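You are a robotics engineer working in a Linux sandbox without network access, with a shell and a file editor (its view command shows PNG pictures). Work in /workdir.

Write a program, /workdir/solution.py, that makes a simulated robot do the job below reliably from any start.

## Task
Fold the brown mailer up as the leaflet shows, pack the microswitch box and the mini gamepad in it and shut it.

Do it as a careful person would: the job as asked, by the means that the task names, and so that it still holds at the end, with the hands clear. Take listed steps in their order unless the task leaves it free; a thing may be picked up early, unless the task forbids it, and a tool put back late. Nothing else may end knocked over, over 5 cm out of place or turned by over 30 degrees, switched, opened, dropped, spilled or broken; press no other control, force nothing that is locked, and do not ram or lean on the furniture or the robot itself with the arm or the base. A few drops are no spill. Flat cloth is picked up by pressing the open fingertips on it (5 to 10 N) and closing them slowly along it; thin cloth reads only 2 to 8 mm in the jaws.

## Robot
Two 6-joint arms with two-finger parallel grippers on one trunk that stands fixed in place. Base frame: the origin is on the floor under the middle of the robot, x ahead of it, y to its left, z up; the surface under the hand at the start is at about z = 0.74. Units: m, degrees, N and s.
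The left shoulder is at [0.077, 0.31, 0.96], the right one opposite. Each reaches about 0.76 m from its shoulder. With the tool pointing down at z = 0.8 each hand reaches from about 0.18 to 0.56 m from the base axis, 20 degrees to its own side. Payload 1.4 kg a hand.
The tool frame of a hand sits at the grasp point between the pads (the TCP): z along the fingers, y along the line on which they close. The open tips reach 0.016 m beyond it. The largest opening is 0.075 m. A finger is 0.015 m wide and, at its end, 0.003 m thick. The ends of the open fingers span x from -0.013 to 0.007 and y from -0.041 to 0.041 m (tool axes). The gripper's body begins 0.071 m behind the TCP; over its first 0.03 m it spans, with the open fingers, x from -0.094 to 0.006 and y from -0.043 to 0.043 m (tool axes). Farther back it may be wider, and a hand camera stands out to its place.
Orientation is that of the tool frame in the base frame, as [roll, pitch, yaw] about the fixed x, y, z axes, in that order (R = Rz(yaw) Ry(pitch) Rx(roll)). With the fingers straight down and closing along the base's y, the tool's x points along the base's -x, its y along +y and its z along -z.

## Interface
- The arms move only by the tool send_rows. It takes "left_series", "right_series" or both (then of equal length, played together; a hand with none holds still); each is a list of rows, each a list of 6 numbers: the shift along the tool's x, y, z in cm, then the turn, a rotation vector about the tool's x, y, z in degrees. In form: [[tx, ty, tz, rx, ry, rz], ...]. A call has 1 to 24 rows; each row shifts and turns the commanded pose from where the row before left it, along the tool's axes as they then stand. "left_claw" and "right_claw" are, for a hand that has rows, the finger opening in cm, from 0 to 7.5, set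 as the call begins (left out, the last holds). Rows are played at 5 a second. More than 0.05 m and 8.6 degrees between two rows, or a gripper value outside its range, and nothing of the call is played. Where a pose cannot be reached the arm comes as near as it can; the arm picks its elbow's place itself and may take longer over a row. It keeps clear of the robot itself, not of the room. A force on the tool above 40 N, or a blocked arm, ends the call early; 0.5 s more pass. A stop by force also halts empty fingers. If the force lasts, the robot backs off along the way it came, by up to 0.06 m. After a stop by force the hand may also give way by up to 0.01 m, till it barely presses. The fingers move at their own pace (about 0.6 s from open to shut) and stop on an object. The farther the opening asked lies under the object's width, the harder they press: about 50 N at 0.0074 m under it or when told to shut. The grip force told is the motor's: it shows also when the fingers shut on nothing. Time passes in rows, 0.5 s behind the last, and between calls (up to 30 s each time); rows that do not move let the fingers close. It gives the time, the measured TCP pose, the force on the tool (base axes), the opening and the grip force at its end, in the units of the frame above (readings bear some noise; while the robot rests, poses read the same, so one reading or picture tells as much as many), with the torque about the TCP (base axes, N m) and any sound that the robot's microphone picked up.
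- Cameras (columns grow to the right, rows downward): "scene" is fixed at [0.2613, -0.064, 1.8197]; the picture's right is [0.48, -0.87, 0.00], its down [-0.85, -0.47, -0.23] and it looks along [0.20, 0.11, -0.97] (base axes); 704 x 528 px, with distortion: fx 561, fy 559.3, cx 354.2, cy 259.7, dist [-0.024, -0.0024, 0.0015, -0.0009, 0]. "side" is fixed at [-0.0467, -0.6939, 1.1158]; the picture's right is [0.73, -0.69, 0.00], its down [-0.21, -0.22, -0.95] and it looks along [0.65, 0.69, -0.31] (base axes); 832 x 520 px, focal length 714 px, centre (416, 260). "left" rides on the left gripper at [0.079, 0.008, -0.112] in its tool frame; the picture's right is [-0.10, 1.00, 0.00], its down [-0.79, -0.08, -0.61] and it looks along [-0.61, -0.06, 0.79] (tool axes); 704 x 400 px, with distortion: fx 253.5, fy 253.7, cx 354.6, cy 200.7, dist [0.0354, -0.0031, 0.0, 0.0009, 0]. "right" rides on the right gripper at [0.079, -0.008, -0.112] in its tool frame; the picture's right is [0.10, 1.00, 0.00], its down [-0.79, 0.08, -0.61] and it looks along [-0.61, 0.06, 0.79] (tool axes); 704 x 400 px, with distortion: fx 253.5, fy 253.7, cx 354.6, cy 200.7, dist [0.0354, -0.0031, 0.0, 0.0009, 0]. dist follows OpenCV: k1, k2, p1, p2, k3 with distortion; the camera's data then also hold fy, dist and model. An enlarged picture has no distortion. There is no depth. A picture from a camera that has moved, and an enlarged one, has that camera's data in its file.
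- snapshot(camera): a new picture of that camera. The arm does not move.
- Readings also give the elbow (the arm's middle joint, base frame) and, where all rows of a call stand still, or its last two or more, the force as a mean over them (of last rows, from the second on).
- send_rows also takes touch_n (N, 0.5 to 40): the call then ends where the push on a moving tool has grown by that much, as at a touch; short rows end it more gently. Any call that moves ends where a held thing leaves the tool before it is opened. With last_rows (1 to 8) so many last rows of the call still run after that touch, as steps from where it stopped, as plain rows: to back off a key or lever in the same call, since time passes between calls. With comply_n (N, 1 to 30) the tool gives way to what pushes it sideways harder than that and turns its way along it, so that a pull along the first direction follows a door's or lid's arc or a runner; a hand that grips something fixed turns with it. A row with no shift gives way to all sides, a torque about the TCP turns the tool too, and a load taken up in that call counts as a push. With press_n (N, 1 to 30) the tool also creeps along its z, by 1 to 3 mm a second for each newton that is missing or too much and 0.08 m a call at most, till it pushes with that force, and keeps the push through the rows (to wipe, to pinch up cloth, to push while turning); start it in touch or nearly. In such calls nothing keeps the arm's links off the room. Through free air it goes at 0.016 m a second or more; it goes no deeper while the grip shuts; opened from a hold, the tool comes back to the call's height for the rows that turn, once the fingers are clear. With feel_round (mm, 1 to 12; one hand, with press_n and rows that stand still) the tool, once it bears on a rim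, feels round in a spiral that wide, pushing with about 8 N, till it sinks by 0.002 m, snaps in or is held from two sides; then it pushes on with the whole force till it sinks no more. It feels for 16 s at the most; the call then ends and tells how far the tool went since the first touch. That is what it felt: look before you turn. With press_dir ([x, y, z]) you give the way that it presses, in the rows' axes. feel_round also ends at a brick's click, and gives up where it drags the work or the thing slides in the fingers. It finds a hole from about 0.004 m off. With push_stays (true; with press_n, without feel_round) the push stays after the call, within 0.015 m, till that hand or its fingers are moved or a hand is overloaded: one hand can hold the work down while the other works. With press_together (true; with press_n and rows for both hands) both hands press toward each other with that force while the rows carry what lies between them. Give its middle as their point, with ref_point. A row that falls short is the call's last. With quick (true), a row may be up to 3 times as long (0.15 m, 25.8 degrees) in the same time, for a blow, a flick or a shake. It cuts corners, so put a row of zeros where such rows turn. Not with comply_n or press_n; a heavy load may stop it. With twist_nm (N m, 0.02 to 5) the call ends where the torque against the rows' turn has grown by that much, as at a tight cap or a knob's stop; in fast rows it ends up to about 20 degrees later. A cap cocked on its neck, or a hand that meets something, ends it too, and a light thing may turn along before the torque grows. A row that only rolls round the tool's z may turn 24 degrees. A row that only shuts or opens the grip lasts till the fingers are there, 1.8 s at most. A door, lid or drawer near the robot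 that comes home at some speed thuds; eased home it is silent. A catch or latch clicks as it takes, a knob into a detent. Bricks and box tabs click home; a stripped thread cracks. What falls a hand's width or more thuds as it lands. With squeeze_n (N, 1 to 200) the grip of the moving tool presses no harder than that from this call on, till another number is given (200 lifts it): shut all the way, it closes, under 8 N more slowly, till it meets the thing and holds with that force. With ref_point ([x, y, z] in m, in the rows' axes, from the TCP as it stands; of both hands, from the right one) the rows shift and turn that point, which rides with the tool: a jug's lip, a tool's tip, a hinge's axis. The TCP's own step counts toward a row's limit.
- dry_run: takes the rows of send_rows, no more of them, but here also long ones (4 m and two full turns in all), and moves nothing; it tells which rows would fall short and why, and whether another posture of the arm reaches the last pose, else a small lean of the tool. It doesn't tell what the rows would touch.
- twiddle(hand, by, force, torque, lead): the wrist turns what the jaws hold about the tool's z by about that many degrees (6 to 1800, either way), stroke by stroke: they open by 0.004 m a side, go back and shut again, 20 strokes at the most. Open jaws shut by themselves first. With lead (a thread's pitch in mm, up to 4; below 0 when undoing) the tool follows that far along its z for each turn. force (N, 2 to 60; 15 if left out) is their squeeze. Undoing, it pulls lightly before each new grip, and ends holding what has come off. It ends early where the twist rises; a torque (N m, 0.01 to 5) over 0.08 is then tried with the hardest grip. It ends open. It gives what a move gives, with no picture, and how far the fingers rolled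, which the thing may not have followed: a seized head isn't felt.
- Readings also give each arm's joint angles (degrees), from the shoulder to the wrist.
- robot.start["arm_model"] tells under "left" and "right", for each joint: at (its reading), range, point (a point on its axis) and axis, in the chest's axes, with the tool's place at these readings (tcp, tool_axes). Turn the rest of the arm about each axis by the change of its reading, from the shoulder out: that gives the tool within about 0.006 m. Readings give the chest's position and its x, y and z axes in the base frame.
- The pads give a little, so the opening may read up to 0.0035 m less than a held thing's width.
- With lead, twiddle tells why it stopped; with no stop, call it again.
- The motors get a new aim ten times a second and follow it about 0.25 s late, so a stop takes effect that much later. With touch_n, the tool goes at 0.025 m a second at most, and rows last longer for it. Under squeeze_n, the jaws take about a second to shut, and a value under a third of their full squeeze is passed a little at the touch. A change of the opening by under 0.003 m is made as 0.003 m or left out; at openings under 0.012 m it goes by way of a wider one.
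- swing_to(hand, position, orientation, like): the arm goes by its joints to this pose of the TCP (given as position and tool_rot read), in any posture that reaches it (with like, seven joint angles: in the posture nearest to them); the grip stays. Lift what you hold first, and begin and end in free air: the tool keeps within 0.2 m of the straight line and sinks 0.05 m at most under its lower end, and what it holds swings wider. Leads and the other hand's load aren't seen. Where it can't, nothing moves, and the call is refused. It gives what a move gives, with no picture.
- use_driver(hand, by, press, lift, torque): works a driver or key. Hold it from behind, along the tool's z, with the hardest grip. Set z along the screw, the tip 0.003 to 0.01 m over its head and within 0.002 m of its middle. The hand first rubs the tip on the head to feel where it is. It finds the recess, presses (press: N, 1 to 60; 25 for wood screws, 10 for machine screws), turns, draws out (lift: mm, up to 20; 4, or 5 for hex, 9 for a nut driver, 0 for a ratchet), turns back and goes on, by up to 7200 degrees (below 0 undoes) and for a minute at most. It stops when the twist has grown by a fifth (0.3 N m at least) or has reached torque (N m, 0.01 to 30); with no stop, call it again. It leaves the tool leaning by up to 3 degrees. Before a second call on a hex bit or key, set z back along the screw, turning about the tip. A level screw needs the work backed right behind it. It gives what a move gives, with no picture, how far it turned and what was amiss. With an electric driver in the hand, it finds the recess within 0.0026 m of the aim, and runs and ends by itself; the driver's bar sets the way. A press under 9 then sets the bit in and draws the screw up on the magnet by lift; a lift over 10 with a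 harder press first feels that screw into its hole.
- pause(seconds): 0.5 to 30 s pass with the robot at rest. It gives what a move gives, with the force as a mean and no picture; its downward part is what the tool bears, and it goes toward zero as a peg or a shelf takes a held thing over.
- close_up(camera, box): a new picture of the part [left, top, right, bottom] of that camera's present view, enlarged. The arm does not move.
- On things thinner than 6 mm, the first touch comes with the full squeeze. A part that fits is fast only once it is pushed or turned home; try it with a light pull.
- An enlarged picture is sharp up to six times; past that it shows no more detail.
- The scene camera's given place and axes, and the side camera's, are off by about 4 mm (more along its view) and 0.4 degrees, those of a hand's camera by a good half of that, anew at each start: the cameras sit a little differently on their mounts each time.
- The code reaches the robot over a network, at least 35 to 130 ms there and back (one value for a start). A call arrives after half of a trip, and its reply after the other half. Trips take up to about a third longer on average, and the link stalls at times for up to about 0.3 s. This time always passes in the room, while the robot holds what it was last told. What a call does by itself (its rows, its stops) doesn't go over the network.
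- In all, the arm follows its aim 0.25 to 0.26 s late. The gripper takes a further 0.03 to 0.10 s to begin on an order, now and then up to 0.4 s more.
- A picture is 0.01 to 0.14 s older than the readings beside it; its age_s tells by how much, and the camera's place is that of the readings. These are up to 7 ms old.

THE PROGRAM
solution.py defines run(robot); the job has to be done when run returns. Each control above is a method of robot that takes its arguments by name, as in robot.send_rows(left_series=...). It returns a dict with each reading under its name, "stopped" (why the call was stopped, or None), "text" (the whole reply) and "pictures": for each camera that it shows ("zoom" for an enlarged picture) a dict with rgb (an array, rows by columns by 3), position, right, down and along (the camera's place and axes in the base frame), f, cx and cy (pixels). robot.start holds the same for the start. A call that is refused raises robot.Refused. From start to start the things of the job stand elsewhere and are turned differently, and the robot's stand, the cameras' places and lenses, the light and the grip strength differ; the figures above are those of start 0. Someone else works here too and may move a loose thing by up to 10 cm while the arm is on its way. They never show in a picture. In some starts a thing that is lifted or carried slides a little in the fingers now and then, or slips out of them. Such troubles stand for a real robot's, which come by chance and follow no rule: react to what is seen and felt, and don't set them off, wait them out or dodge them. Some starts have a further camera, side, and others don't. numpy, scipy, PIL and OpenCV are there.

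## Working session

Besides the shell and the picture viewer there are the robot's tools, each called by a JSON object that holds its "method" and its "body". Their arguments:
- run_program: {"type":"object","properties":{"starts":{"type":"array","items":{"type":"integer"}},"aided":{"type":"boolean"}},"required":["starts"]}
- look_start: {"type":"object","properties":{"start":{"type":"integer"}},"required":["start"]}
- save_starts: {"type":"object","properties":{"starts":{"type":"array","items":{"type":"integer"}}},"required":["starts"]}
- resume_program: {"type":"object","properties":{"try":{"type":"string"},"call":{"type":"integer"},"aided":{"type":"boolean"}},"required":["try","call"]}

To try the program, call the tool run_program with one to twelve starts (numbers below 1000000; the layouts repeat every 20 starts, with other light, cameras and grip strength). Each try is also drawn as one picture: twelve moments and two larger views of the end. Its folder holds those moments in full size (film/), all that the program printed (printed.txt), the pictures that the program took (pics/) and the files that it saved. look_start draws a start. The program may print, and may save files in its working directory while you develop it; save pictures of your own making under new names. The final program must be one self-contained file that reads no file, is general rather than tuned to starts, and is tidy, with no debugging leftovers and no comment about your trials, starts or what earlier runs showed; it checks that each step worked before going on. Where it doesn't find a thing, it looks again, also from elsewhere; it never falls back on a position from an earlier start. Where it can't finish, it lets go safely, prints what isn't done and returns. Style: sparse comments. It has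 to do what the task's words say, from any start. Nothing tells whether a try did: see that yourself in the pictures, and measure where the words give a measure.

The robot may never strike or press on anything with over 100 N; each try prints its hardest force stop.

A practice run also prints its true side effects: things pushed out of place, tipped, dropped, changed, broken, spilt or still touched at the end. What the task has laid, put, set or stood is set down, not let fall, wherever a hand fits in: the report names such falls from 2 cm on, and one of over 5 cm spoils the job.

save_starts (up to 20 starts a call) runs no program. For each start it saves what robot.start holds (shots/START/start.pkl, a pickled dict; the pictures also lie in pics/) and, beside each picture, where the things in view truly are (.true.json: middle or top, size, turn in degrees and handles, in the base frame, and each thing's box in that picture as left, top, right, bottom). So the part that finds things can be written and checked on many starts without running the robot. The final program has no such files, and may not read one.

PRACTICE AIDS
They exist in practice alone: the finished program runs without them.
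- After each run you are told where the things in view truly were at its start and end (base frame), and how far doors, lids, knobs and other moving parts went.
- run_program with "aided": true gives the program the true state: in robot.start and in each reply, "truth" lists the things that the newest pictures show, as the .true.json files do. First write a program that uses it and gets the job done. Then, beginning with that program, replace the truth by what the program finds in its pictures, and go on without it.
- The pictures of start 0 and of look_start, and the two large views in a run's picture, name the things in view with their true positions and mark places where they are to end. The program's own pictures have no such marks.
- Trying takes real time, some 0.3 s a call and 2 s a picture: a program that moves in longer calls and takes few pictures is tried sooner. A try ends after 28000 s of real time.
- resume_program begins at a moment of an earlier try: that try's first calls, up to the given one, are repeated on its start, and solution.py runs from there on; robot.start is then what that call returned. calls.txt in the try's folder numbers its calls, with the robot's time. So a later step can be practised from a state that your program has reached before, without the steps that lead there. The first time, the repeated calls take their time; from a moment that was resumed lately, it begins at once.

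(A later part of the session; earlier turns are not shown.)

```bash
cd /workdir; sed -n 480,835p solution.py; sed -n 100,104p runs/107_start221/calls.txt | cut -c1-200
```

```text
            around = cv2.dilate(mask, band) - mask
            kernel = mask / mask.sum() - around / around.sum()
            response = response * cv2.filter2D(plan, -1, kernel.astype('f4'), borderType=cv2.BORDER_CONSTANT).clip(0)
        i, j = np.unravel_index(response.argmax(), response.shape)
        return response[i, j] ** (1 / len(layers)), PLAN_X[i], PLAN_Y[j], yaw

    rough = max(best(yaw) for yaw in range(-180, 180, 12))
    score, *pose = max(best(rough[3] + step) for step in np.arange(-7.5, 8, 1.5))
    return score, np.array(pose)


def spot_blank(cam):
    return match([(overhead(cam, cam.card, 3), [panel.outline for panel in PANELS.values()])])


def spot_thing(cam, thing, fallen, floor=0):
    """The best score and pose for a thing. One that has fallen may show its plain underside, which is less telling."""
    top = floor + thing.size[2]
    if thing is PAD:
        yellow = np.minimum(overhead(cam, cam.yellow, floor), overhead(cam, cam.yellow, top))
        plain = yellow, [np.array(mirrored([(41, -24), (55, 0), (41, 24)]))]
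        found = match([plain, (overhead(cam, -cam.yellow, top), [np.array(arc(-34, 0, 11, range(30, 360, 60)))])])
    else:
        stripe, label, whole = ([np.array(mirrored([(42, a), (42, b)]))] for a, b in ((7, 26), (-26, 7), (-26, 26)))
        white = overhead(cam, ramp(cam.light, -.2, .4), top)
        plain, found = (white, whole), match([(overhead(cam, cam.blue, top), stripe), (white, label)])
    if fallen and found[0] < SURE:
        score, pose = match([plain])
        return max(found, (score - .2, pose), key=lambda option: option[0])
    return found


def bare_table(cams):
    """A map of where any of these pictures shows bare table."""
    maps = [overhead(cam, (1 - cam.dark) * (1 - cam.blue) * ramp(cam.brown, .09, .05), 0) for cam in cams]
    return np.max(maps, 0) > .5


def table_edge(cams, pose):
    beside = (overhead(cams[0], silhouette(cams[0], pose, {}), 0) == 0) & (abs(PLAN_Y) < 480)
    share = (bare_table(cams) & beside).sum(1) / beside.sum(1)
    return PLAN_X[(share < .45) & (PLAN_X < 350)].max(initial=PLAN_X[0])


def rim_points(gap=4):
    """Points along both edges of every panel's rim, the outward direction there, and the panel's number."""
    rows = []
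    for number, panel in enumerate(PANELS.values()):
        corners = panel.outline[::1 if cv2.contourArea(panel.outline, True) > 0 else -1].astype(float)
        for a, b in zip(corners, np.roll(corners, -1, 0)):
            n, (u, v) = int(np.linalg.norm(b - a) / gap), unit(b - a)
            rows += [(*(a + (k + .5) / n * (b - a)), z, v, -u, 0, number) for k in range(n) for z in (0, 3)]
    rows = np.array(rows)
    return rows[:, :3], rows[:, 3:6], rows[:, 6].astype(int)


def panel_masks():
    masks = np.zeros((len(PANELS), 1100, 1100), 'u1')
    for mask, panel in zip(masks, PANELS.values()):
        cv2.fillPoly(mask, [np.round(2 * panel.outline + 550).astype('i4')], 1)
    return masks > 0


RIM, OUTWARD, OWNER = rim_points()
MASKS = panel_masks()


def panel_frames(pose, angles):
    frames = fold(angles)
    turns, shifts = (np.array(part) for part in zip(*(frames[name] for name in PANELS)))
    return about_z(pose[2]) @ turns, placed(pose, shifts)


def folded(frames, flat, owner):
    return np.einsum('nij,nj->ni', frames[0][owner], flat) + frames[1][owner]


def cast(eye, points, frames):
    """For rays from the eye through these points: whether card lies before the point, and whether behind it."""
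    before, behind = np.zeros((2, len(points)), bool)
    for mask, R, t in zip(MASKS, *frames):
        start, ray = (eye - t) @ R, (points - eye) @ R
        for face in (0, 3):
            u = (face - start[2]) / (ray[:, 2] + 1e-9)
            column, row = np.clip(2 * (start[:2] + u[:, None] * ray[:, :2]) + 550.5, 0, 1099).astype(int).T
            hit = mask[row, column] & (u > 0)
            before, behind = before | hit & (u < 1), behind | hit & (u > 1)
    return before, behind


class Edges:
    """The rim points that one picture should show, and the evidence for an edge at each step across them."""
    REACH = 30

    def __init__(self, cam, pose, angles):
        frames = panel_frames(pose, angles)
        points = folded(frames, RIM + .8 * OUTWARD + (RIM - 1.5) * [0, 0, .2], OWNER)
        hidden, backed = cast(cam.position, points, frames)
        self.cam, self.index = cam, np.flatnonzero(cam.sees(points) & ~hidden)
        flat, out, self.owner = RIM[self.index], OUTWARD[self.index], OWNER[self.index]
        self.uv, along, outward = (cam.project(folded(frames, flat + step, self.owner))
                                   for step in (0, np.cross([0, 0, 1], out), out + (flat - 1.5) * [0, 0, .2]))
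        scale = np.maximum(cam.focal[0] / cam.depth(points[self.index]), .8)[:, None]
        normal = unit(along - self.uv) @ [[0, -1], [1, 0]]
        normal *= np.sign(np.sum((outward - self.uv) * normal, 1))[:, None]
        self.across = normal / scale
        self.weight = np.minimum(np.linalg.norm(along - self.uv, axis=1) / scale[:, 0], 1) * cam.trust
        line = self.uv[:, None] + np.arange(-self.REACH - 3, self.REACH + 4)[:, None] * (normal * scale)[:, None]
        self.edge, self.misfit = self.evidence(line, backed[self.index, None])

    def evidence(self, line, backed):
        if not len(line):
            return np.zeros((2, 0, 2 * self.REACH + 1), 'f4')
        card, dark, light = (sample(image, line) for image in (self.cam.card, self.cam.dark, self.cam.light))
        dark = np.maximum(dark, ((line < 1) | (line > self.cam.size - 2)).any(2))

        def at(image, k):
            return image[:, 3 + k:image.shape[1] - 3 + k]

        inside, clear = at(card, -3), 1 - np.maximum(at(dark, 3), at(dark, -3))
        outline = np.maximum(at(card, -1) - at(card, 1) + inside - at(card, 3), 0) / 2
        step = abs(at(light, 1) - at(light, -1))
        shade = np.maximum(inside, at(card, 3) * backed) * step / (step + .12)
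        edge = clear * np.where(backed, .7 * shade, .75 * outline + .35 * shade)
        misfit = .4 * (1 - inside - at(dark, -3)) + .15 * ~backed * at(card, 3)
        return edge.astype('f4'), misfit.astype('f4')

    def shifts(self, cam, pose, angles):
        uv = cam.project(folded(panel_frames(pose, angles), RIM[self.index], self.owner))
        return np.sum((uv - self.uv) * self.across, 1)

    def scores(self, shifts, blur, weight=1):
        """The total evidence for each row of shifts."""
        if not len(self.index):
            return np.zeros(len(shifts))
        size = 2 * int(blur) + 1
        peaks = cv2.GaussianBlur(cv2.dilate(self.edge, np.ones((1, size))), (2 * size + 1, 1), blur * .7)
        table = (peaks - .7 * peaks.mean(1, keepdims=True) - self.misfit) * (self.weight * weight)[:, None]
        steps = np.clip(shifts + self.REACH + .5, 0, 2 * self.REACH).astype(int)
        return table[np.arange(len(table)), steps].sum(1)

    def nearest(self, width):
        """The offset of the edge near each point, and how sure it is."""
        offsets = np.arange(-self.REACH, self.REACH + 1)
        votes = self.edge ** 3 * np.exp(-.5 * (offsets / width) ** 2)
        total = votes.sum(1) + 1e-6
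        return votes @ offsets / total, self.weight * total / (total + .15)


class Fit:
    """The mailer's pose and some of its hinge angles, fitted to the edges in several pictures."""

    def __init__(self, cams, pose, angles, spreads):
        """`spreads` names the hinges to fit, and tells how far each is likely to be from its angle in `angles`."""
        self.cams, self.angles, self.hinges = cams, angles, list(spreads)
        self.spread = np.array([12, 12, 6, *spreads.values()])
        self.state = self.expected = np.array([*pose, *(angles.get(name, 0) for name in spreads)], float)
        unsure = {None: False}
        for name, panel in PANELS.items():
            unsure[name] = name in spreads or unsure[panel.parent]
        self.steady = np.array([.15 if unsure[name] else 1 for name in PANELS])

    def model(self, state):
        return state[:3], {**self.angles, **dict(zip(self.hinges, state[3:]))}

    def edges(self, state):
        """Each picture's edges, and their shift for a unit change of each value."""
        for cam in self.cams:
            edges = Edges(cam, *self.model(state))
            yield edges, np.array([edges.shifts(cam, *self.model(state + step)) for step in np.eye(len(state))])

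    def search(self, starts, steps, blur, weights=np.ones(len(PANELS))):
        """Go to the best of these small steps away from any of the starts."""
        found = []
        for start in starts:
            score = sum(edges.scores(steps @ slopes, blur * edges.cam.slack, weights[edges.owner])
                        for edges, slopes in self.edges(start))
            score = score - 2 * np.log1p(((start + steps - self.expected) / self.spread) ** 2).sum(1)
            found.append((score.max(), *(start + steps[score.argmax()])))
        self.state = np.array(max(found)[1:])

    def place(self, reach, weights=np.ones(len(PANELS)), offsets=(ZERO,), count=13):
        grid = np.stack(np.meshgrid(*[np.linspace(-reach, reach, count)] * 3), -1).reshape(-1, 3) * [1, 1, .45]
        axes = np.eye(len(self.state))[:3]
        self.search(self.state + offsets @ axes, grid @ axes, max(1, 1.7 * reach / count), weights)

    def swing(self, reach):
        for k, axis in enumerate(np.eye(len(self.state))[3:], 3):
            offsets = [offset for offset in range(-reach, reach + 1, 14)
                       if offset == 0 or -15 < self.state[k] + offset < 130 and abs(offset) < 6 * self.spread[k]]
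            self.search(self.state + np.outer(offsets, axis), np.outer(np.arange(-7, 7.1, .5), axis), 1.3)

    def polish(self, width):
        """One joint step for all values, in which each picture's camera may be a little off."""
        n = len(self.state)
        pull = 1 / (self.spread ** 2 + (self.expected - self.state) ** 2)
        matrix, vector, errors = np.diag(pull + .02), pull * (self.expected - self.state), []
        for edges, slopes in self.edges(self.state):
            cam, model = edges.cam, self.model(self.state)
            loose = np.repeat([.6, .2 if cam.name in HANDS else .04], 3) * cam.slack ** 1.5
            J = np.vstack([slopes, [edges.shifts(cam.nudged(step), *model) for step in np.diag(loose)]])
            offset, weight = edges.nearest(width * (1 + cam.slack) / 2)
            H, g = (J * weight / 6) @ J.T, (J * weight / 6) @ offset - np.r_[np.zeros(n), cam.strayed]
            inverse = np.linalg.inv(H[n:, n:] + np.eye(6))
            matrix += H[:n, :n] - H[:n, n:] @ inverse @ H[n:, :n]
            vector += g[:n] - H[:n, n:] @ inverse @ g[n:]
            errors.append((cam, loose, inverse, H[n:, :n], g[n:]))
        step = np.linalg.solve(matrix, vector)
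        self.state, self.cams = self.state + step, []
        for cam, loose, inverse, H, g in errors:
            error = inverse @ (g - H @ step)
            self.cams.append(cam.nudged(error * loose))
            self.cams[-1].strayed = cam.strayed + error

    def solve(self, offsets=(ZERO,)):
        """How well the best fit lies on the edges, its pose and its angles."""
        self.place(22, self.steady if len(offsets) == 1 else self.steady ** .3, offsets, 13 if len(offsets) == 1 else 9)
        self.place(7, self.steady)
        self.swing(98)
        self.place(7)
        self.swing(0)
        for width in (3, 2.5, 2, 1.5, 1.5):
            self.polish(width)
        views = [Edges(cam, *self.model(self.state)) for cam in self.cams]
        score = sum(edges.scores(np.zeros((1, len(edges.index))), 1.5)[0] for edges in views)
        return score / (sum(edges.weight.sum() for edges in views) + 60), *self.model(self.state)


def measure(cams, pose, angles, spreads, loaded):
    """Fit the mailer near `pose`, and if that fits badly, much farther around. `loaded` hands bend under their load."""
    for cam in cams:
        cam.slack, cam.trust = (3, .3) if cam.name in loaded else (1.7, .7) if cam.name in HANDS else (1, 1)
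        cam.strayed = np.zeros(6)
    best = Fit(cams, pose, angles, spreads).solve()
    if best[0] < .22 and not loaded:
        around = [(x, y, yaw) for x in range(-132, 133, 44) for y in range(-132, 133, 44) for yaw in (-20, 0, 20)
                  if np.hypot(x, y) < 145]
        best = max(best, Fit(cams, pose, angles, spreads).solve(around), key=lambda fit: fit[0])
    return best


def silhouette(cam, pose, angles):
    mask, frames = np.zeros(cam.size[::-1], 'u1'), fold(angles)
    for name, panel in PANELS.items():
        R, t = frames[name]
        rim = np.linspace(panel.outline, np.roll(panel.outline, -1, 0), 4, False, axis=1).reshape(-1, 2)
        for z in (0, 1.5, 3):
            points = placed(pose, np.c_[rim, np.full(len(rim), z)] @ R.T + t)
            points = points[cam.depth(points) > 20]
            if len(points) > 2:
                cv2.fillPoly(mask, [(cam.project(points) * 16).astype('i4')], 1, shift=4)
    return mask


def flat_outline(cam, pose):
    """Points on the flat blank's outline: place, pixel and outward direction in the picture."""
    mask = silhouette(cam, pose, {}).astype('f4')
    flat, out = RIM[::2] + [0, 0, 1.5], OUTWARD[::2]

    def pixel(points):
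        return cam.project(placed(pose, points))

    uv = pixel(flat)
    normal = unit(pixel(flat + np.cross([0, 0, .5], out)) - uv) @ [[0, -1], [1, 0]]
    normal *= np.sign(np.sum((pixel(flat + .5 * out) - uv) * normal, 1))[:, None]
    flat = flat + [0, 0, 1.5] * np.sign(np.sum((pixel(flat + [0, 0, 1]) - uv) * normal, 1))[:, None]
    uv, points = pixel(flat), placed(pose, flat)
    ok = cam.sees(points) & (sample(mask, uv[:, None] + np.array([[2.5], [4], [6]]) * normal[:, None]).max(1) < .3)
    return points[ok], uv[ok], normal[ok]


def brown_step(cam, uv, normal, reach):
    """How far along each normal the card gives way to a bright background, and where it does."""
    s = np.arange(-reach - 3, reach + 3.1, .5)
    line = uv[:, None] + s[:, None] * normal[:, None]
    c, dark = sample(cam.brown, line), sample(cam.dark, line)
    g = (c[:, :-12] + c[:, 2:-10] + c[:, 4:-8] - c[:, 8:-4] - c[:, 10:-2] - c[:, 12:]) / 3
    g = g * (dark[:, 12:] < .5) * (c[:, :-12] > .08)
    k = np.clip((g * (1 - .3 * (s[6:-6] / reach) ** 2)).argmax(1), 1, g.shape[1] - 2)
    a, b, d = (g[np.arange(len(k)), k + i] for i in (-1, 0, 1))
    return s[6:-6][k] + .5 * np.clip(.5 * (a - d) / np.minimum(a - 2 * b + d, -1e-6), -1, 1), b > .06


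def resect(cam, pose):
    """The camera's pose as the flat blank's outline tells it, or None."""
    x = np.zeros(6)
    for reach in (25, 20, 14, 10, 6, 4, 3, 3):
        points, uv, normal = flat_outline(cam.nudged(x), pose)
        if len(uv) < 100:
            return None
        step, ok = brown_step(cam, uv, normal, reach)
        if ok.sum() < 60:
            return None

        def miss(x):
            across = np.sum((cam.nudged(x).project(points) - uv) * normal, 1) - step
            return np.r_[across[ok], x / np.repeat([10, 4], 3) * reach * .3]

        fit = least_squares(miss, x, loss='cauchy', f_scale=reach * .15)
        x = fit.x
    return cam.nudged(x) if ok.sum() > 100 and np.median(abs(fit.fun)) < .6 else None


def calibrate(rig, views, pose):
    """Fit the errors of both arms and the scene camera to views of the flat blank; returns the blank's pose."""
    Q, origin = about_z(pose[2]), placed(pose, ZERO)
    seen = [(view, (cam.position - origin) @ Q, Q.T @ cam.axes)
            for view, cam in ((view, resect(rig.corrected(view), pose)) for view in views) if cam]
    spreads = {'left': Arm.SPREAD, 'right': Arm.SPREAD, 'scene': np.repeat([4, .4], 3)}

    def parts(u):
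        shift, *errors = np.split(u, [3, 21, 39])
        return pose + shift * [10, 10, 1], {name: e * spread for e, (name, spread) in zip(errors, spreads.items())}

    def miss(u):
        at, errors = parts(u)
        Q, out = about_z(at[2]), []
        for view, p, R in seen:
            cam = rig.corrected(view, errors[view.name])
            shift, spin = cam.position - placed(at, p), turn_of(cam.axes @ (Q @ R).T)
            if view.name in HANDS:
                out += [shift / .7, spin / .14]
            else:
                out += [(shift - np.cross(np.radians(spin), Q @ p)) / [.5, .5, 3], spin / [.5, .5, .1]]
        return np.concatenate(out + [u[3:]] + [rig.arms[h].home_miss(errors[h]) / 2 for h in HANDS])

    while True:
        names = [view.name for view, _, _ in seen]
        if 'scene' not in names or min(map(names.count, HANDS)) < 3:
            raise Failed('the cameras did not see the blank well enough')
        fit = least_squares(miss, np.zeros(45), loss='soft_l1', f_scale=2)
        misses = np.linalg.norm(fit.fun[:6 * len(seen)].reshape(-1, 6), axis=1)
        if misses.max() < 6.5:
            break
        del seen[misses.argmax()]
    pose, errors = parts(fit.x)
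    rig.scene_error = errors['scene']
    for hand in HANDS:
        rig.arms[hand].error = errors[hand]
    return pose


EARS = {hand: (f'{hand} front ear', f'{hand} back ear') for hand in HANDS}
LOOKOUTS = (300, 360, 960), (330, 220, 950), (300, 470, 940)


class Hands:
    """Both hands at work on the mailer, whose pose and hinge angles are kept up to date."""

    def __init__(self, robot):
        self.rig = Rig(robot)
        self.pose, self.angles = None, {}
        self.bias = dict.fromkeys(HANDS, ZERO)
        self.holder = self.hold = self.anchor = self.load = None
        self.loaded, self.fallen = set(), set()

100 118.1 s send_rows
101 118.2 s dry_run
102 118.3 s dry_run
103 119.7 s send_rows
104 119.8 s dry_run
```

{"method": "run_program", "body": {"starts": [224,225,226,227,228,229,230,231,232,233,234,235], "aided": false}}

```text
start 224: the program ran to its end; ended at 779 s after 532 calls; force stops 0; side effects: none; picture: runs/108_start224/film.png
truly, at the start (base frame, m): brown mailer middle [0.33, -0.089, 0.741], turned -63.0 degrees; microswitch box middle [0.398, -0.352, 0.748], turned 110.0 degrees; brown mailer inside top [0.333, -0.087, 0.743], turned -63.0 degrees; mini gamepad middle [0.413, 0.273, 0.748], turned 14.0 degrees; brown mailer left back ear middle [0.351, 0.043, 0.741], turned to 0.0 degrees (shut 90.0, open 0.0); brown mailer left wall top middle [0.26, 0.045, 0.741], turned to -0.0 degrees (shut 90.0, open 0.0); brown mailer left inner wall middle [0.245, 0.073, 0.741], turned to -0.0 degrees (shut 90.0, open 0.0); brown mailer left outer wall middle [0.275, 0.015, 0.741], turned to -0.0 degrees (shut 90.0, open 0.0); brown mailer left lid wing middle [0.427, 0.072, 0.741], turned to 0.0 degrees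 (shut 90.0, open 0.0); brown mailer right front ear middle [0.308, -0.221, 0.741], turned to -0.0 degrees (shut 90.0, open 0.0); brown mailer right outer wall middle [0.384, -0.194, 0.741], turned to -0.0 degrees (shut 90.0, open 0.0); brown mailer right wall top middle [0.399, -0.223, 0.741], turned to -0.0 degrees (shut 90.0, open 0.0); brown mailer right inner wall middle [0.414, -0.252, 0.741], turned to -0.0 degrees (shut 90.0, open 0.0); brown mailer front wall middle [0.258, -0.126, 0.741], turned to 0.0 degrees (shut 90.0, open 0.0); brown mailer right back ear middle [0.45, -0.148, 0.741], turned to 0.0 degrees (shut 90.0, open 0.0); brown mailer back wall middle [0.402, -0.052, 0.741], turned to -0.0 degrees (shut 90.0, open 0.0)
truly, at the end (base frame, m): brown mailer middle [0.408, -0.001, 0.741], turned -85.0 degrees; microswitch box middle [0.406, -0.003, 0.751], turned -84.0 degrees; brown mailer inside top [0.412, 0.0, 0.743], turned -85.0 degrees; mini gamepad middle [0.409, 0.0, 0.768], turned -85.0 degrees; yellow t-shirt middle [0.549, 0.467, 0.772], its own corners (two of the hem, then the upper outer ends) [[0.545, 0.546, 0.741], [0.553, 0.474, 0.741], [0.451, 0.418, 0.741], [0.626, 0.522, 0.741]], the middle of its top edge [0.527, 0.383, 0.745], 20% lying open; brown mailer left wall top middle [0.4, 0.084, 0.801], turned to 90.0 degrees (shut 90.0, open 0.0); brown mailer right wall top middle [0.416, -0.085, 0.801], turned to 89.6 degrees (shut 90.0, open 0.0); brown mailer right front ear middle [0.387, -0.088, 0.77], turned to 89.4 degrees (shut 90.0, open 0.0); brown mailer left front ear middle [0.371, 0.081, 0.77], turned to 89.4 degrees (shut 90.0, open 0.0); brown mailer left outer wall middle [0.4, 0.088, 0.771], turned to 89.5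 degrees (shut 90.0, open 0.0); brown mailer right outer wall middle [0.417, -0.089, 0.771], turned to 89.5 degrees (shut 90.0, open 0.0); brown mailer left inner wall middle [0.401, 0.08, 0.772], turned to 89.3 degrees (shut 90.0, open 0.0); brown mailer left lid wing middle [0.402, 0.075, 0.777], turned to 93.9 degrees (shut 90.0, open 0.0); brown mailer right inner wall middle [0.416, -0.082, 0.772], turned to 89.7 degrees (shut 90.0, open 0.0); brown mailer right lid wing middle [0.417, -0.076, 0.777], turned to 92.8 degrees (shut 90.0, open 0.0); brown mailer left back ear middle [0.429, 0.087, 0.769], turned to 89.5 degrees (shut 90.0, open 0.0)
truly, parts that move: brown mailer left back ear turns from 90 (shut) to 0 (open) degrees: 0 at the start, 0 to 172 on the way, 89.5 at the end; brown mailer left wall top turns from 90 (shut) to 0 (open) degrees: -0 at the start, -0 to 99.4 on the way, 90 at the end; brown mailer left inner wall turns from 90 (shut) to 0 (open) degrees: -0 at the start, -0 to 107.4 on the way, 89.3 at the end; brown mailer left outer wall turns from 90 (shut) to 0 (open) degrees: -0 at the start, -0 to 90.5 on the way, 89.5 at the end; brown mailer left lid wing turns from 90 (shut) to 0 (open) degrees: 0 at the start, -0.1 to 172 on the way, 93.9 at the end; brown mailer right front ear turns from 90 (shut) to 0 (open) degrees: -0 at the start, -0 to 171.6 on the way, 89.4 at the end; brown mailer right outer wall turns from 90 (shut) to 0 (open) degrees: -0 at the start, -0 to 90.4 on the way, 89.5 at the end; brown mailer right wall top turns from 90 (shut) to 0 (open) degrees: -0 at the start, -0 to 98.6 on the way, 89.6 at the end
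The mailer is folded, packed and shut.

start 225: the program ran to its end; ended at 797 s after 542 calls; force stops 0; side effects: none; picture: runs/108_start225/film.png
truly, at the start (base frame, m): brown mailer middle [0.362, 0.068, 0.741], turned -77.0 degrees; microswitch box middle [0.41, -0.213, 0.748], turned -164.0 degrees; brown mailer inside top [0.366, 0.069, 0.743], turned -77.0 degrees; mini gamepad middle [0.527, 0.427, 0.748], turned 86.0 degrees; brown mailer right front ear middle [0.308, -0.054, 0.741], turned to -0.0 degrees (shut 90.0, open 0.0); brown mailer front wall middle [0.283, 0.051, 0.741], turned to 0.0 degrees (shut 90.0, open 0.0); brown mailer right outer wall middle [0.388, -0.047, 0.741], turned to -0.0 degrees (shut 90.0, open 0.0); brown mailer right wall top middle [0.395, -0.079, 0.741], turned to -0.0 degrees (shut 90.0, open 0.0); brown mailer right inner wall middle [0.402, -0.11, 0.741], turned to -0.0 degrees (shut 90.0, open 0.0); brown mailer right back ear middle [0.463, -0.019, 0.741], turned to 0.0 degrees (shut 90.0, open 0.0); brown mailer left front ear middle [0.261, 0.156, 0.741], turned to -0.0 degrees (shut 90.0, open 0.0); brown mailer back wall middle [0.441, 0.086, 0.741], turned to -0.0 degrees (shut 90.0, open 0.0); brown mailer left outer wall middle [0.336, 0.183, 0.741], turned to -0.0 degrees (shut 90.0, open 0.0); brown mailer left wall top middle [0.329, 0.215, 0.741], turned to -0.0 degrees (shut 90.0, open 0.0); brown mailer left back ear middle [0.416, 0.19, 0.741], turned to 0.0 degrees (shut 90.0, open 0.0); brown mailer right lid wing middle [0.54, 0.007, 0.741], turned to 0.0 degrees (shut 90.0, open 0.0)
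truly, at the end (base frame, m): brown mailer middle [0.393, -0.005, 0.741], turned -86.0 degrees; microswitch box middle [0.393, -0.012, 0.751], turned -83.0 degrees; brown mailer inside top [0.397, -0.005, 0.743], turned -86.0 degrees; mini gamepad middle [0.391, -0.001, 0.768], turned -86.0 degrees; brown mailer right wall top middle [0.399, -0.09, 0.801], turned to 89.2 degrees (shut 90.0, open 0.0); brown mailer left wall top middle [0.387, 0.08, 0.801], turned to 89.4 degrees (shut 90.0, open 0.0); brown mailer right front ear middle [0.37, -0.092, 0.77], turned to 89.4 degrees (shut 90.0, open 0.0); brown mailer right outer wall middle [0.4, -0.093, 0.771], turned to 89.5 degrees (shut 90.0, open 0.0); brown mailer left front ear middle [0.357, 0.077, 0.77], turned to 89.4 degrees (shut 90.0, open 0.0); brown mailer left outer wall middle [0.386, 0.083, 0.771], turned to 89.5 degrees (shut 90.0, open 0.0); brown mailer right inner wall middle [0.399, -0.086, 0.772], turned to 90.1 degrees (shut 90.0, open 0.0); brown mailer right lid wing middle [0.4, -0.081, 0.777], turned to 92.8 degrees (shut 90.0, open 0.0); brown mailer left inner wall middle [0.387, 0.076, 0.772], turned to 89.9 degrees (shut 90.0, open 0.0); brown mailer left lid wing middle [0.389, 0.071, 0.777], turned to 93.0 degrees (shut 90.0, open 0.0); brown mailer left back ear middle [0.415, 0.082, 0.769], turned to 89.5 degrees (shut 90.0, open 0.0); brown mailer right back ear middle [0.428, -0.088, 0.769], turned to 89.5 degrees (shut 90.0, open 0.0)
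truly, parts that move: brown mailer right front ear turns from 90 (shut) to 0 (open) degrees: -0 at the start, -0 to 169.6 on the way, 89.4 at the end; brown mailer front wall turns from 90 (shut) to 0 (open) degrees: 0 at the start, -1.2 to 92.8 on the way, 89.2 at the end; brown mailer right outer wall turns from 90 (shut) to 0 (open) degrees: -0 at the start, -0.3 to 90.4 on the way, 89.5 at the end; brown mailer right wall top turns from 90 (shut) to 0 (open) degrees: -0 at the start, -0 to 98.5 on the way, 89.2 at the end; brown mailer right inner wall turns from 90 (shut) to 0 (open) degrees: -0 at the start, -0 to 109.7 on the way, 90.1 at the end; brown mailer right back ear turns from 90 (shut) to 0 (open) degrees: 0 at the start, -4.9 to 172 on the way, 89.5 at the end; brown mailer left front ear turns from 90 (shut) to 0 (open) degrees: -0 at the start, -0 to 171.2 on the way, 89.4 at the end; brown mailer back wall turns from 90 (shut) to 0 (open) degrees: -0 at the start, -0 to 139.2 on the way, 91.2 at the end
The mailer is folded, packed and shut.

start 226: the program ran to its end; ended at 792 s after 535 calls; force stops 0; side effects: none; picture: runs/108_start226/film.png
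truly, at the start (base frame, m): brown mailer middle [0.374, 0.067, 0.741], turned -66.0 degrees; microswitch box middle [0.353, -0.224, 0.748], turned -14.0 degrees; brown mailer inside top [0.377, 0.068, 0.743], turned -66.0 degrees; mini gamepad middle [0.468, 0.37, 0.748], turned -42.0 degrees; brown mailer right front ear middle [0.346, -0.064, 0.741], turned to -0.0 degrees (shut 90.0, open 0.0); brown mailer right outer wall middle [0.423, -0.041, 0.741], turned to -0.0 degrees (shut 90.0, open 0.0); brown mailer right wall top middle [0.436, -0.071, 0.741], turned to -0.0 degrees (shut 90.0, open 0.0); brown mailer front wall middle [0.3, 0.033, 0.741], turned to 0.0 degrees (shut 90.0, open 0.0); brown mailer right inner wall middle [0.449, -0.1, 0.741], turned to -0.0 degrees (shut 90.0, open 0.0); brown mailer right back ear middle [0.491, 0.002, 0.741], turned to 0.0 degrees (shut 90.0, open 0.0); brown mailer back wall middle [0.448, 0.1, 0.741], turned to -0.0 degrees (shut 90.0, open 0.0); brown mailer left front ear middle [0.257, 0.131, 0.741], turned to -0.0 degrees (shut 90.0, open 0.0); brown mailer left outer wall middle [0.325, 0.174, 0.741], turned to -0.0 degrees (shut 90.0, open 0.0); brown mailer right lid wing middle [0.561, 0.044, 0.741], turned to 0.0 degrees (shut 90.0, open 0.0); brown mailer left wall top middle [0.311, 0.204, 0.741], turned to -0.0 degrees (shut 90.0, open 0.0); brown mailer lid middle [0.52, 0.133, 0.741], turned to -0.0 degrees (shut 90.0, open 0.0)
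truly, at the end (base frame, m): brown mailer middle [0.396, -0.004, 0.741], turned -80.0 degrees; microswitch box middle [0.398, -0.01, 0.751], turned 99.0 degrees; brown mailer inside top [0.4, -0.003, 0.743], turned -80.0 degrees; mini gamepad middle [0.396, 0.002, 0.768], turned -81.0 degrees; brown mailer left wall top middle [0.381, 0.08, 0.801], turned to 89.6 degrees (shut 90.0, open 0.0); brown mailer right wall top middle [0.41, -0.088, 0.801], turned to 90.1 degrees (shut 90.0, open 0.0); brown mailer right front ear middle [0.381, -0.093, 0.77], turned to 89.4 degrees (shut 90.0, open 0.0); brown mailer left outer wall middle [0.381, 0.083, 0.771], turned to 89.5 degrees (shut 90.0, open 0.0); brown mailer left front ear middle [0.352, 0.075, 0.77], turned to 89.4 degrees (shut 90.0, open 0.0); brown mailer right outer wall middle [0.411, -0.091, 0.771], turned to 89.5 degrees (shut 90.0, open 0.0); brown mailer left inner wall middle [0.382, 0.076, 0.772], turned to 89.7 degrees (shut 90.0, open 0.0); brown mailer left lid wing middle [0.384, 0.071, 0.777], turned to 93.4 degrees (shut 90.0, open 0.0); brown mailer left back ear middle [0.409, 0.085, 0.769], turned to 89.5 degrees (shut 90.0, open 0.0); brown mailer right inner wall middle [0.409, -0.084, 0.772], turned to 89.2 degrees (shut 90.0, open 0.0); brown mailer right lid wing middle [0.41, -0.078, 0.777], turned to 93.4 degrees (shut 90.0, open 0.0); brown mailer right back ear middle [0.438, -0.083, 0.769], turned to 89.5 degrees (shut 90.0, open 0.0)
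truly, parts that move: brown mailer right front ear turns from 90 (shut) to 0 (open) degrees: -0 at the start, -0 to 166.1 on the way, 89.4 at the end; brown mailer right outer wall turns from 90 (shut) to 0 (open) degrees: -0 at the start, -0.6 to 90.5 on the way, 89.5 at the end; brown mailer right wall top turns from 90 (shut) to 0 (open) degrees: -0 at the start, -0 to 98.7 on the way, 90.1 at the end; brown mailer front wall turns from 90 (shut) to 0 (open) degrees: 0 at the start, -4.2 to 91.4 on the way, 89.2 at the end; brown mailer right inner wall turns from 90 (shut) to 0 (open) degrees: -0 at the start, -0 to 111 on the way, 89.2 at the end; brown mailer right back ear turns from 90 (shut) to 0 (open) degrees: 0 at the start, -4.6 to 170.4 on the way, 89.5 at the end; brown mailer back wall turns from 90 (shut) to 0 (open) degrees: -0 at the start, -0 to 139.3 on the way, 91.2 at the end; brown mailer left front ear turns from 90 (shut) to 0 (open) degrees: -0 at the start, -0 to 171.6 on the way, 89.4 at the end
The mailer is folded, packed and shut.

start 227: the program ran to its end; ended at 828 s after 519 calls; force stops 0; side effects: none; picture: runs/108_start227/film.png
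truly, at the start (base frame, m): brown mailer middle [0.412, -0.028, 0.741], turned -83.0 degrees; microswitch box middle [0.514, -0.332, 0.748], turned -22.0 degrees; brown mailer inside top [0.416, -0.027, 0.743], turned -83.0 degrees; mini gamepad middle [0.439, 0.347, 0.748], turned -146.0 degrees; brown mailer left front ear middle [0.32, 0.069, 0.741], turned to -0.0 degrees (shut 90.0, open 0.0); brown mailer left outer wall middle [0.397, 0.089, 0.741], turned to -0.0 degrees (shut 90.0, open 0.0); brown mailer left wall top middle [0.393, 0.122, 0.741], turned to -0.0 degrees (shut 90.0, open 0.0); brown mailer left inner wall middle [0.389, 0.154, 0.741], turned to -0.0 degrees (shut 90.0, open 0.0); brown mailer front wall middle [0.332, -0.038, 0.741], turned to 0.0 degrees (shut 90.0, open 0.0); brown mailer left back ear middle [0.477, 0.089, 0.741], turned to 0.0 degrees (shut 90.0, open 0.0); brown mailer right front ear middle [0.347, -0.145, 0.741], turned to -0.0 degrees (shut 90.0, open 0.0); brown mailer back wall middle [0.493, -0.017, 0.741], turned to -0.0 degrees (shut 90.0, open 0.0); brown mailer right outer wall middle [0.428, -0.145, 0.741], turned to -0.0 degrees (shut 90.0, open 0.0); brown mailer left lid wing middle [0.559, 0.091, 0.741], turned to 0.0 degrees (shut 90.0, open 0.0); brown mailer right inner wall middle [0.436, -0.209, 0.741], turned to -0.0 degrees (shut 90.0, open 0.0); brown mailer right wall top middle [0.432, -0.177, 0.741], turned to -0.0 degrees (shut 90.0, open 0.0)
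truly, at the end (base frame, m): brown mailer middle [0.398, 0.0, 0.741], turned -82.0 degrees; microswitch box middle [0.396, -0.003, 0.751], turned 100.0 degrees; brown mailer inside top [0.402, 0.0, 0.743], turned -82.0 degrees; brown mailer left wall top middle [0.387, 0.084, 0.801], turned to 89.4 degrees (shut 90.0, open 0.0); brown mailer right wall top middle [0.41, -0.085, 0.801], turned to 89.7 degrees (shut 90.0, open 0.0); brown mailer right front ear middle [0.381, -0.089, 0.77], turned to 89.4 degrees (shut 90.0, open 0.0); brown mailer left outer wall middle [0.386, 0.087, 0.771], turned to 89.5 degrees (shut 90.0, open 0.0); brown mailer left front ear middle [0.358, 0.08, 0.77], turned to 89.4 degrees (shut 90.0, open 0.0); brown mailer right outer wall middle [0.41, -0.088, 0.771], turned to 89.5 degrees (shut 90.0, open 0.0); brown mailer left inner wall middle [0.387, 0.08, 0.772], turned to 89.9 degrees (shut 90.0, open 0.0); brown mailer left lid wing middle [0.39, 0.074, 0.777], turned to 96.2 degrees (shut 90.0, open 0.0); brown mailer left back ear middle [0.415, 0.088, 0.769], turned to 89.5 degrees (shut 90.0, open 0.0); brown mailer right inner wall middle [0.409, -0.081, 0.772], turned to 89.6 degrees (shut 90.0, open 0.0); brown mailer right lid wing middle [0.41, -0.075, 0.777], turned to 94.0 degrees (shut 90.0, open 0.0); brown mailer right back ear middle [0.438, -0.081, 0.769], turned to 89.5 degrees (shut 90.0, open 0.0); brown mailer front wall middle [0.347, -0.007, 0.771], turned to 89.2 degrees (shut 90.0, open 0.0)
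truly, parts that move: brown mailer left front ear turns from 90 (shut) to 0 (open) degrees: -0 at the start, -0 to 167.5 on the way, 89.4 at the end; brown mailer left outer wall turns from 90 (shut) to 0 (open) degrees: -0 at the start, -0.6 to 90.4 on the way, 89.5 at the end; brown mailer left wall top turns from 90 (shut) to 0 (open) degrees: -0 at the start, -0 to 99.2 on the way, 89.4 at the end; brown mailer left inner wall turns from 90 (shut) to 0 (open) degrees: -0 at the start, -0 to 110.8 on the way, 89.9 at the end; brown mailer front wall turns from 90 (shut) to 0 (open) degrees: 0 at the start, -3.5 to 91.4 on the way, 89.2 at the end; brown mailer left back ear turns from 90 (shut) to 0 (open) degrees: 0 at the start, -0.4 to 172 on the way, 89.5 at the end; brown mailer right front ear turns from 90 (shut) to 0 (open) degrees: -0 at the start, -0 to 168.9 on the way, 89.4 at the end; brown mailer back wall turns from 90 (shut) to 0 (open) degrees: -0 at the start, -0 to 139.2 on the way, 91.2 at the end
The mailer is folded, packed and shut.

start 228: the program ran to its end; ended at 835 s after 538 calls; force stops 0; side effects: none; picture: runs/108_start228/film.png
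truly, at the start (base frame, m): brown mailer middle [0.342, 0.053, 0.741], turned -73.0 degrees; microswitch box middle [0.442, -0.288, 0.748], turned 59.0 degrees; brown mailer inside top [0.346, 0.055, 0.743], turned -73.0 degrees; mini gamepad middle [0.441, 0.358, 0.748], turned -87.0 degrees; brown mailer right front ear middle [0.298, -0.073, 0.741], turned to -0.0 degrees (shut 90.0, open 0.0); brown mailer front wall middle [0.265, 0.03, 0.741], turned to 0.0 degrees (shut 90.0, open 0.0); brown mailer right outer wall middle [0.377, -0.06, 0.741], turned to -0.0 degrees (shut 90.0, open 0.0); brown mailer right wall top middle [0.386, -0.091, 0.741], turned to -0.0 degrees (shut 90.0, open 0.0); brown mailer right inner wall middle [0.396, -0.122, 0.741], turned to -0.0 degrees (shut 90.0, open 0.0); brown mailer right back ear middle [0.45, -0.026, 0.741], turned to 0.0 degrees (shut 90.0, open 0.0); brown mailer left front ear middle [0.235, 0.133, 0.741], turned to -0.0 degrees (shut 90.0, open 0.0); brown mailer back wall middle [0.42, 0.077, 0.741], turned to -0.0 degrees (shut 90.0, open 0.0); brown mailer left outer wall middle [0.308, 0.166, 0.741], turned to -0.0 degrees (shut 90.0, open 0.0); brown mailer left inner wall middle [0.289, 0.228, 0.741], turned to -0.0 degrees (shut 90.0, open 0.0); brown mailer right lid wing middle [0.525, 0.006, 0.741], turned to 0.0 degrees (shut 90.0, open 0.0); brown mailer left wall top middle [0.299, 0.198, 0.741], turned to -0.0 degrees (shut 90.0, open 0.0)
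truly, at the end (base frame, m): brown mailer middle [0.4, -0.007, 0.741], turned -86.0 degrees; microswitch box middle [0.4, -0.01, 0.751], turned 94.0 degrees; brown mailer inside top [0.404, -0.007, 0.743], turned -86.0 degrees; mini gamepad middle [0.4, -0.006, 0.768], turned 93.0 degrees; brown mailer right wall top middle [0.406, -0.092, 0.801], turned to 89.7 degrees (shut 90.0, open 0.0); brown mailer left wall top middle [0.394, 0.078, 0.801], turned to 89.6 degrees (shut 90.0, open 0.0); brown mailer right front ear middle [0.376, -0.094, 0.77], turned to 89.4 degrees (shut 90.0, open 0.0); brown mailer right outer wall middle [0.406, -0.095, 0.771], turned to 89.5 degrees (shut 90.0, open 0.0); brown mailer left front ear middle [0.365, 0.076, 0.77], turned to 89.4 degrees (shut 90.0, open 0.0); brown mailer right inner wall middle [0.405, -0.088, 0.772], turned to 89.6 degrees (shut 90.0, open 0.0); brown mailer left outer wall middle [0.394, 0.081, 0.771], turned to 89.5 degrees (shut 90.0, open 0.0); brown mailer right lid wing middle [0.406, -0.082, 0.777], turned to 95.0 degrees (shut 90.0, open 0.0); brown mailer left inner wall middle [0.395, 0.074, 0.772], turned to 89.7 degrees (shut 90.0, open 0.0); brown mailer left lid wing middle [0.396, 0.068, 0.777], turned to 94.6 degrees (shut 90.0, open 0.0); brown mailer right back ear middle [0.434, -0.09, 0.769], turned to 89.5 degrees (shut 90.0, open 0.0); brown mailer left back ear middle [0.423, 0.08, 0.769], turned to 89.5 degrees (shut 90.0, open 0.0)
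truly, parts that move: brown mailer right front ear turns from 90 (shut) to 0 (open) degrees: -0 at the start, -0 to 165.9 on the way, 89.4 at the end; brown mailer front wall turns from 90 (shut) to 0 (open) degrees: 0 at the start, -2.6 to 91.8 on the way, 89.2 at the end; brown mailer right outer wall turns from 90 (shut) to 0 (open) degrees: -0 at the start, -0.6 to 90.5 on the way, 89.5 at the end; brown mailer right wall top turns from 90 (shut) to 0 (open) degrees: -0 at the start, -0 to 99.6 on the way, 89.7 at the end; brown mailer right inner wall turns from 90 (shut) to 0 (open) degrees: -0 at the start, -0 to 111.6 on the way, 89.6 at the end; brown mailer right back ear turns from 90 (shut) to 0 (open) degrees: 0 at the start, -5.1 to 172 on the way, 89.5 at the end; brown mailer left front ear turns from 90 (shut) to 0 (open) degrees: -0 at the start, -0 to 168.6 on the way, 89.4 at the end; brown mailer back wall turns from 90 (shut) to 0 (open) degrees: -0 at the start, -0 to 139.6 on the way, 91.2 at the end
The mailer is folded, packed and shut.

start 229: the program ran to its end; ended at 790 s after 541 calls; force stops 0; side effects: none; picture: runs/108_start229/film.png
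truly, at the start (base frame, m): brown mailer middle [0.337, -0.025, 0.741], turned -66.0 degrees; microswitch box middle [0.362, -0.394, 0.748], turned -87.0 degrees; brown mailer inside top [0.341, -0.024, 0.743], turned -66.0 degrees; mini gamepad middle [0.375, 0.24, 0.748], turned 143.0 degrees; brown mailer left outer wall middle [0.29, 0.083, 0.741], turned to -0.0 degrees (shut 90.0, open 0.0); brown mailer left back ear middle [0.367, 0.105, 0.741], turned to 0.0 degrees (shut 90.0, open 0.0); brown mailer left wall top middle [0.276, 0.113, 0.741], turned to -0.0 degrees (shut 90.0, open 0.0); brown mailer left inner wall middle [0.264, 0.142, 0.741], turned to -0.0 degrees (shut 90.0, open 0.0); brown mailer back wall middle [0.411, 0.007, 0.741], turned to -0.0 degrees (shut 90.0, open 0.0); brown mailer left front ear middle [0.221, 0.041, 0.741], turned to -0.0 degrees (shut 90.0, open 0.0); brown mailer left lid wing middle [0.445, 0.129, 0.741], turned to 0.0 degrees (shut 90.0, open 0.0); brown mailer front wall middle [0.263, -0.058, 0.741], turned to 0.0 degrees (shut 90.0, open 0.0); brown mailer lid middle [0.484, 0.039, 0.741], turned to -0.0 degrees (shut 90.0, open 0.0); brown mailer right back ear middle [0.453, -0.092, 0.741], turned to 0.0 degrees (shut 90.0, open 0.0); brown mailer right outer wall middle [0.385, -0.133, 0.741], turned to -0.0 degrees (shut 90.0, open 0.0); brown mailer right front ear middle [0.307, -0.156, 0.741], turned to -0.0 degrees (shut 90.0, open 0.0)
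truly, at the end (base frame, m): brown mailer middle [0.398, -0.004, 0.741], turned -84.0 degrees; microswitch box middle [0.399, -0.009, 0.751], turned 96.0 degrees; brown mailer inside top [0.402, -0.004, 0.743], turned -84.0 degrees; mini gamepad middle [0.401, -0.002, 0.768], turned 97.0 degrees; yellow t-shirt middle [0.549, 0.417, 0.772], its own corners (two of the hem, then the upper outer ends) [[0.545, 0.496, 0.741], [0.553, 0.424, 0.741], [0.451, 0.368, 0.741], [0.626, 0.472, 0.741]], the middle of its top edge [0.527, 0.333, 0.745], 20% lying open; brown mailer right wall top middle [0.406, -0.089, 0.801], turned to 89.2 degrees (shut 90.0, open 0.0); brown mailer left wall top middle [0.389, 0.08, 0.801], turned to 90.1 degrees (shut 90.0, open 0.0); brown mailer right front ear middle [0.377, -0.092, 0.77], turned to 89.4 degrees (shut 90.0, open 0.0); brown mailer right outer wall middle [0.406, -0.093, 0.771], turned to 89.5 degrees (shut 90.0, open 0.0); brown mailer left front ear middle [0.36, 0.077, 0.77], turned to 89.4 degrees (shut 90.0, open 0.0); brown mailer left outer wall middle [0.389, 0.084, 0.771], turned to 89.5 degrees (shut 90.0, open 0.0); brown mailer right inner wall middle [0.406, -0.085, 0.772], turned to 90.1 degrees (shut 90.0, open 0.0); brown mailer right lid wing middle [0.406, -0.08, 0.777], turned to 93.1 degrees (shut 90.0, open 0.0); brown mailer left inner wall middle [0.39, 0.077, 0.772], turned to 89.2 degrees (shut 90.0, open 0.0); brown mailer left lid wing middle [0.392, 0.071, 0.777], turned to 94.2 degrees (shut 90.0, open 0.0); brown mailer left back ear middle [0.418, 0.083, 0.769], turned to 89.5 degrees (shut 90.0, open 0.0)
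truly, parts that move: brown mailer left outer wall turns from 90 (shut) to 0 (open) degrees: -0 at the start, -0 to 90.5 on the way, 89.5 at the end; brown mailer left back ear turns from 90 (shut) to 0 (open) degrees: 0 at the start, 0 to 172 on the way, 89.5 at the end; brown mailer left wall top turns from 90 (shut) to 0 (open) degrees: -0 at the start, -0 to 99.3 on the way, 90.1 at the end; brown mailer left inner wall turns from 90 (shut) to 0 (open) degrees: -0 at the start, -0 to 110.5 on the way, 89.2 at the end; brown mailer back wall turns from 90 (shut) to 0 (open) degrees: -0 at the start, -0 to 138.2 on the way, 91.2 at the end; brown mailer left front ear turns from 90 (shut) to 0 (open) degrees: -0 at the start, -0 to 168.5 on the way, 89.4 at the end; brown mailer left lid wing turns from 90 (shut) to 0 (open) degrees: 0 at the start, -0.4 to 171.9 on the way, 94.2 at the end; brown mailer front wall turns from 90 (shut) to 0 (open) degrees: 0 at the start, -1.4 to 92.8 on the way, 89.2 at the end
The mailer is folded, packed and shut.

start 230: the program ran to its end; ended at 807 s after 547 calls; force stops 0; side effects: none; picture: runs/108_start230/film.png
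truly, at the start (base frame, m): brown mailer middle [0.365, 0.142, 0.741], turned -127.0 degrees; microswitch box middle [0.419, -0.22, 0.748], turned 107.0 degrees; brown mailer inside top [0.368, 0.139, 0.743], turned -127.0 degrees; mini gamepad middle [0.394, 0.476, 0.748], turned 165.0 degrees; brown mailer front wall middle [0.301, 0.19, 0.741], turned to 0.0 degrees (shut 90.0, open 0.0); brown mailer left front ear middle [0.366, 0.275, 0.741], turned to -0.0 degrees (shut 90.0, open 0.0); brown mailer left outer wall middle [0.436, 0.236, 0.741], turned to -0.0 degrees (shut 90.0, open 0.0); brown mailer left wall top middle [0.456, 0.262, 0.741], turned to -0.0 degrees (shut 90.0, open 0.0); brown mailer right front ear middle [0.237, 0.103, 0.741], turned to -0.0 degrees (shut 90.0, open 0.0); brown mailer left inner wall middle [0.475, 0.288, 0.741], turned to -0.0 degrees (shut 90.0, open 0.0); brown mailer back wall middle [0.43, 0.093, 0.741], turned to -0.0 degrees (shut 90.0, open 0.0); brown mailer left back ear middle [0.493, 0.18, 0.741], turned to 0.0 degrees (shut 90.0, open 0.0); brown mailer right outer wall middle [0.294, 0.047, 0.741], turned to -0.0 degrees (shut 90.0, open 0.0); brown mailer right wall top middle [0.275, 0.021, 0.741], turned to -0.0 degrees (shut 90.0, open 0.0); brown mailer right back ear middle [0.364, 0.008, 0.741], turned to 0.0 degrees (shut 90.0, open 0.0); brown mailer right inner wall middle [0.256, -0.005, 0.741], turned to -0.0 degrees (shut 90.0, open 0.0)
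truly, at the end (base frame, m): brown mailer middle [0.387, -0.001, 0.741], turned -82.0 degrees; microswitch box middle [0.386, -0.004, 0.751], turned -82.0 degrees; brown mailer inside top [0.391, 0.0, 0.743], turned -82.0 degrees; mini gamepad middle [0.383, -0.002, 0.768], turned 99.0 degrees; brown mailer left wall top middle [0.375, 0.084, 0.8], turned to 90.6 degrees (shut 90.0, open 0.0); brown mailer right wall top middle [0.399, -0.085, 0.801], turned to 90.0 degrees (shut 90.0, open 0.0); brown mailer left outer wall middle [0.375, 0.087, 0.771], turned to 89.5 degrees (shut 90.0, open 0.0); brown mailer left front ear middle [0.346, 0.079, 0.77], turned to 89.4 degrees (shut 90.0, open 0.0); brown mailer left inner wall middle [0.376, 0.08, 0.772], turned to 88.7 degrees (shut 90.0, open 0.0); brown mailer right outer wall middle [0.4, -0.088, 0.771], turned to 89.5 degrees (shut 90.0, open 0.0); brown mailer left lid wing middle [0.378, 0.074, 0.777], turned to 94.2 degrees (shut 90.0, open 0.0); brown mailer left back ear middle [0.403, 0.087, 0.769], turned to 89.5 degrees (shut 90.0, open 0.0); brown mailer right inner wall middle [0.399, -0.081, 0.772], turned to 89.3 degrees (shut 90.0, open 0.0); brown mailer right lid wing middle [0.399, -0.076, 0.777], turned to 92.8 degrees (shut 90.0, open 0.0); brown mailer right back ear middle [0.427, -0.081, 0.769], turned to 89.5 degrees (shut 90.0, open 0.0); brown mailer front wall middle [0.336, -0.008, 0.771], turned to 89.2 degrees (shut 90.0, open 0.0)
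truly, parts that move: brown mailer front wall turns from 90 (shut) to 0 (open) degrees: 0 at the start, -1.9 to 91.5 on the way, 89.2 at the end; brown mailer left front ear turns from 90 (shut) to 0 (open) degrees: -0 at the start, -0 to 171.8 on the way, 89.4 at the end; brown mailer left outer wall turns from 90 (shut) to 0 (open) degrees: -0 at the start, -0 to 90.5 on the way, 89.5 at the end; brown mailer left wall top turns from 90 (shut) to 0 (open) degrees: -0 at the start, -0 to 99.4 on the way, 90.6 at the end; brown mailer right front ear turns from 90 (shut) to 0 (open) degrees: -0 at the start, -0 to 171.3 on the way, 89.4 at the end; brown mailer left inner wall turns from 90 (shut) to 0 (open) degrees: -0 at the start, -0 to 110.3 on the way, 88.7 at the end; brown mailer back wall turns from 90 (shut) to 0 (open) degrees: -0 at the start, -0 to 137.8 on the way, 91.2 at the end; brown mailer left back ear turns from 90 (shut) to 0 (open) degrees: 0 at the start, 0 to 172 on the way, 89.5 at the end
The mailer is folded, packed and shut.

start 231: the program ran to its end; ended at 810 s after 566 calls; force stops 0; side effects: none; picture: runs/108_start231/film.png
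truly, at the start (base frame, m): brown mailer middle [0.324, 0.063, 0.741], turned -123.0 degrees; microswitch box middle [0.38, -0.229, 0.748], turned -105.0 degrees; brown mailer inside top [0.327, 0.06, 0.743], turned -123.0 degrees; mini gamepad middle [0.423, 0.424, 0.748], turned 11.0 degrees; brown mailer right outer wall middle [0.26, -0.037, 0.741], turned to -0.0 degrees (shut 90.0, open 0.0); brown mailer right wall top middle [0.242, -0.064, 0.741], turned to -0.0 degrees (shut 90.0, open 0.0); brown mailer right inner wall middle [0.225, -0.091, 0.741], turned to -0.0 degrees (shut 90.0, open 0.0); brown mailer right back ear middle [0.333, -0.071, 0.741], turned to 0.0 degrees (shut 90.0, open 0.0); brown mailer right front ear middle [0.199, 0.015, 0.741], turned to -0.0 degrees (shut 90.0, open 0.0); brown mailer right lid wing middle [0.406, -0.107, 0.741], turned to 0.0 degrees (shut 90.0, open 0.0); brown mailer back wall middle [0.392, 0.019, 0.741], turned to -0.0 degrees (shut 90.0, open 0.0); brown mailer front wall middle [0.256, 0.106, 0.741], turned to 0.0 degrees (shut 90.0, open 0.0); brown mailer lid middle [0.459, -0.024, 0.741], turned to -0.0 degrees (shut 90.0, open 0.0); brown mailer left back ear middle [0.449, 0.11, 0.741], turned to 0.0 degrees (shut 90.0, open 0.0); brown mailer left outer wall middle [0.387, 0.162, 0.741], turned to -0.0 degrees (shut 90.0, open 0.0); brown mailer tuck flap middle [0.522, -0.065, 0.741], turned to -0.0 degrees (shut 90.0, open 0.0)
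truly, at the end (base frame, m): brown mailer middle [0.4, 0.002, 0.741], turned -85.0 degrees; microswitch box middle [0.4, 0.0, 0.751], turned -84.0 degrees; brown mailer inside top [0.404, 0.002, 0.743], turned -85.0 degrees; mini gamepad middle [0.401, 0.012, 0.768], turned -86.0 degrees; brown mailer left wall top middle [0.393, 0.087, 0.801], turned to 89.6 degrees (shut 90.0, open 0.0); brown mailer right wall top middle [0.408, -0.083, 0.801], turned to 90.0 degrees (shut 90.0, open 0.0); brown mailer left front ear middle [0.363, 0.084, 0.77], turned to 89.4 degrees (shut 90.0, open 0.0); brown mailer left outer wall middle [0.392, 0.09, 0.771], turned to 89.5 degrees (shut 90.0, open 0.0); brown mailer right front ear middle [0.379, -0.085, 0.77], turned to 89.4 degrees (shut 90.0, open 0.0); brown mailer left inner wall middle [0.393, 0.083, 0.772], turned to 89.7 degrees (shut 90.0, open 0.0); brown mailer left lid wing middle [0.395, 0.077, 0.777], turned to 94.4 degrees (shut 90.0, open 0.0); brown mailer right outer wall middle [0.408, -0.086, 0.771], turned to 89.5 degrees (shut 90.0, open 0.0); brown mailer left back ear middle [0.421, 0.089, 0.769], turned to 89.5 degrees (shut 90.0, open 0.0); brown mailer right inner wall middle [0.408, -0.079, 0.772], turned to 89.3 degrees (shut 90.0, open 0.0); brown mailer right lid wing middle [0.408, -0.073, 0.777], turned to 93.4 degrees (shut 90.0, open 0.0); brown mailer right back ear middle [0.436, -0.08, 0.769], turned to 89.5 degrees (shut 90.0, open 0.0)
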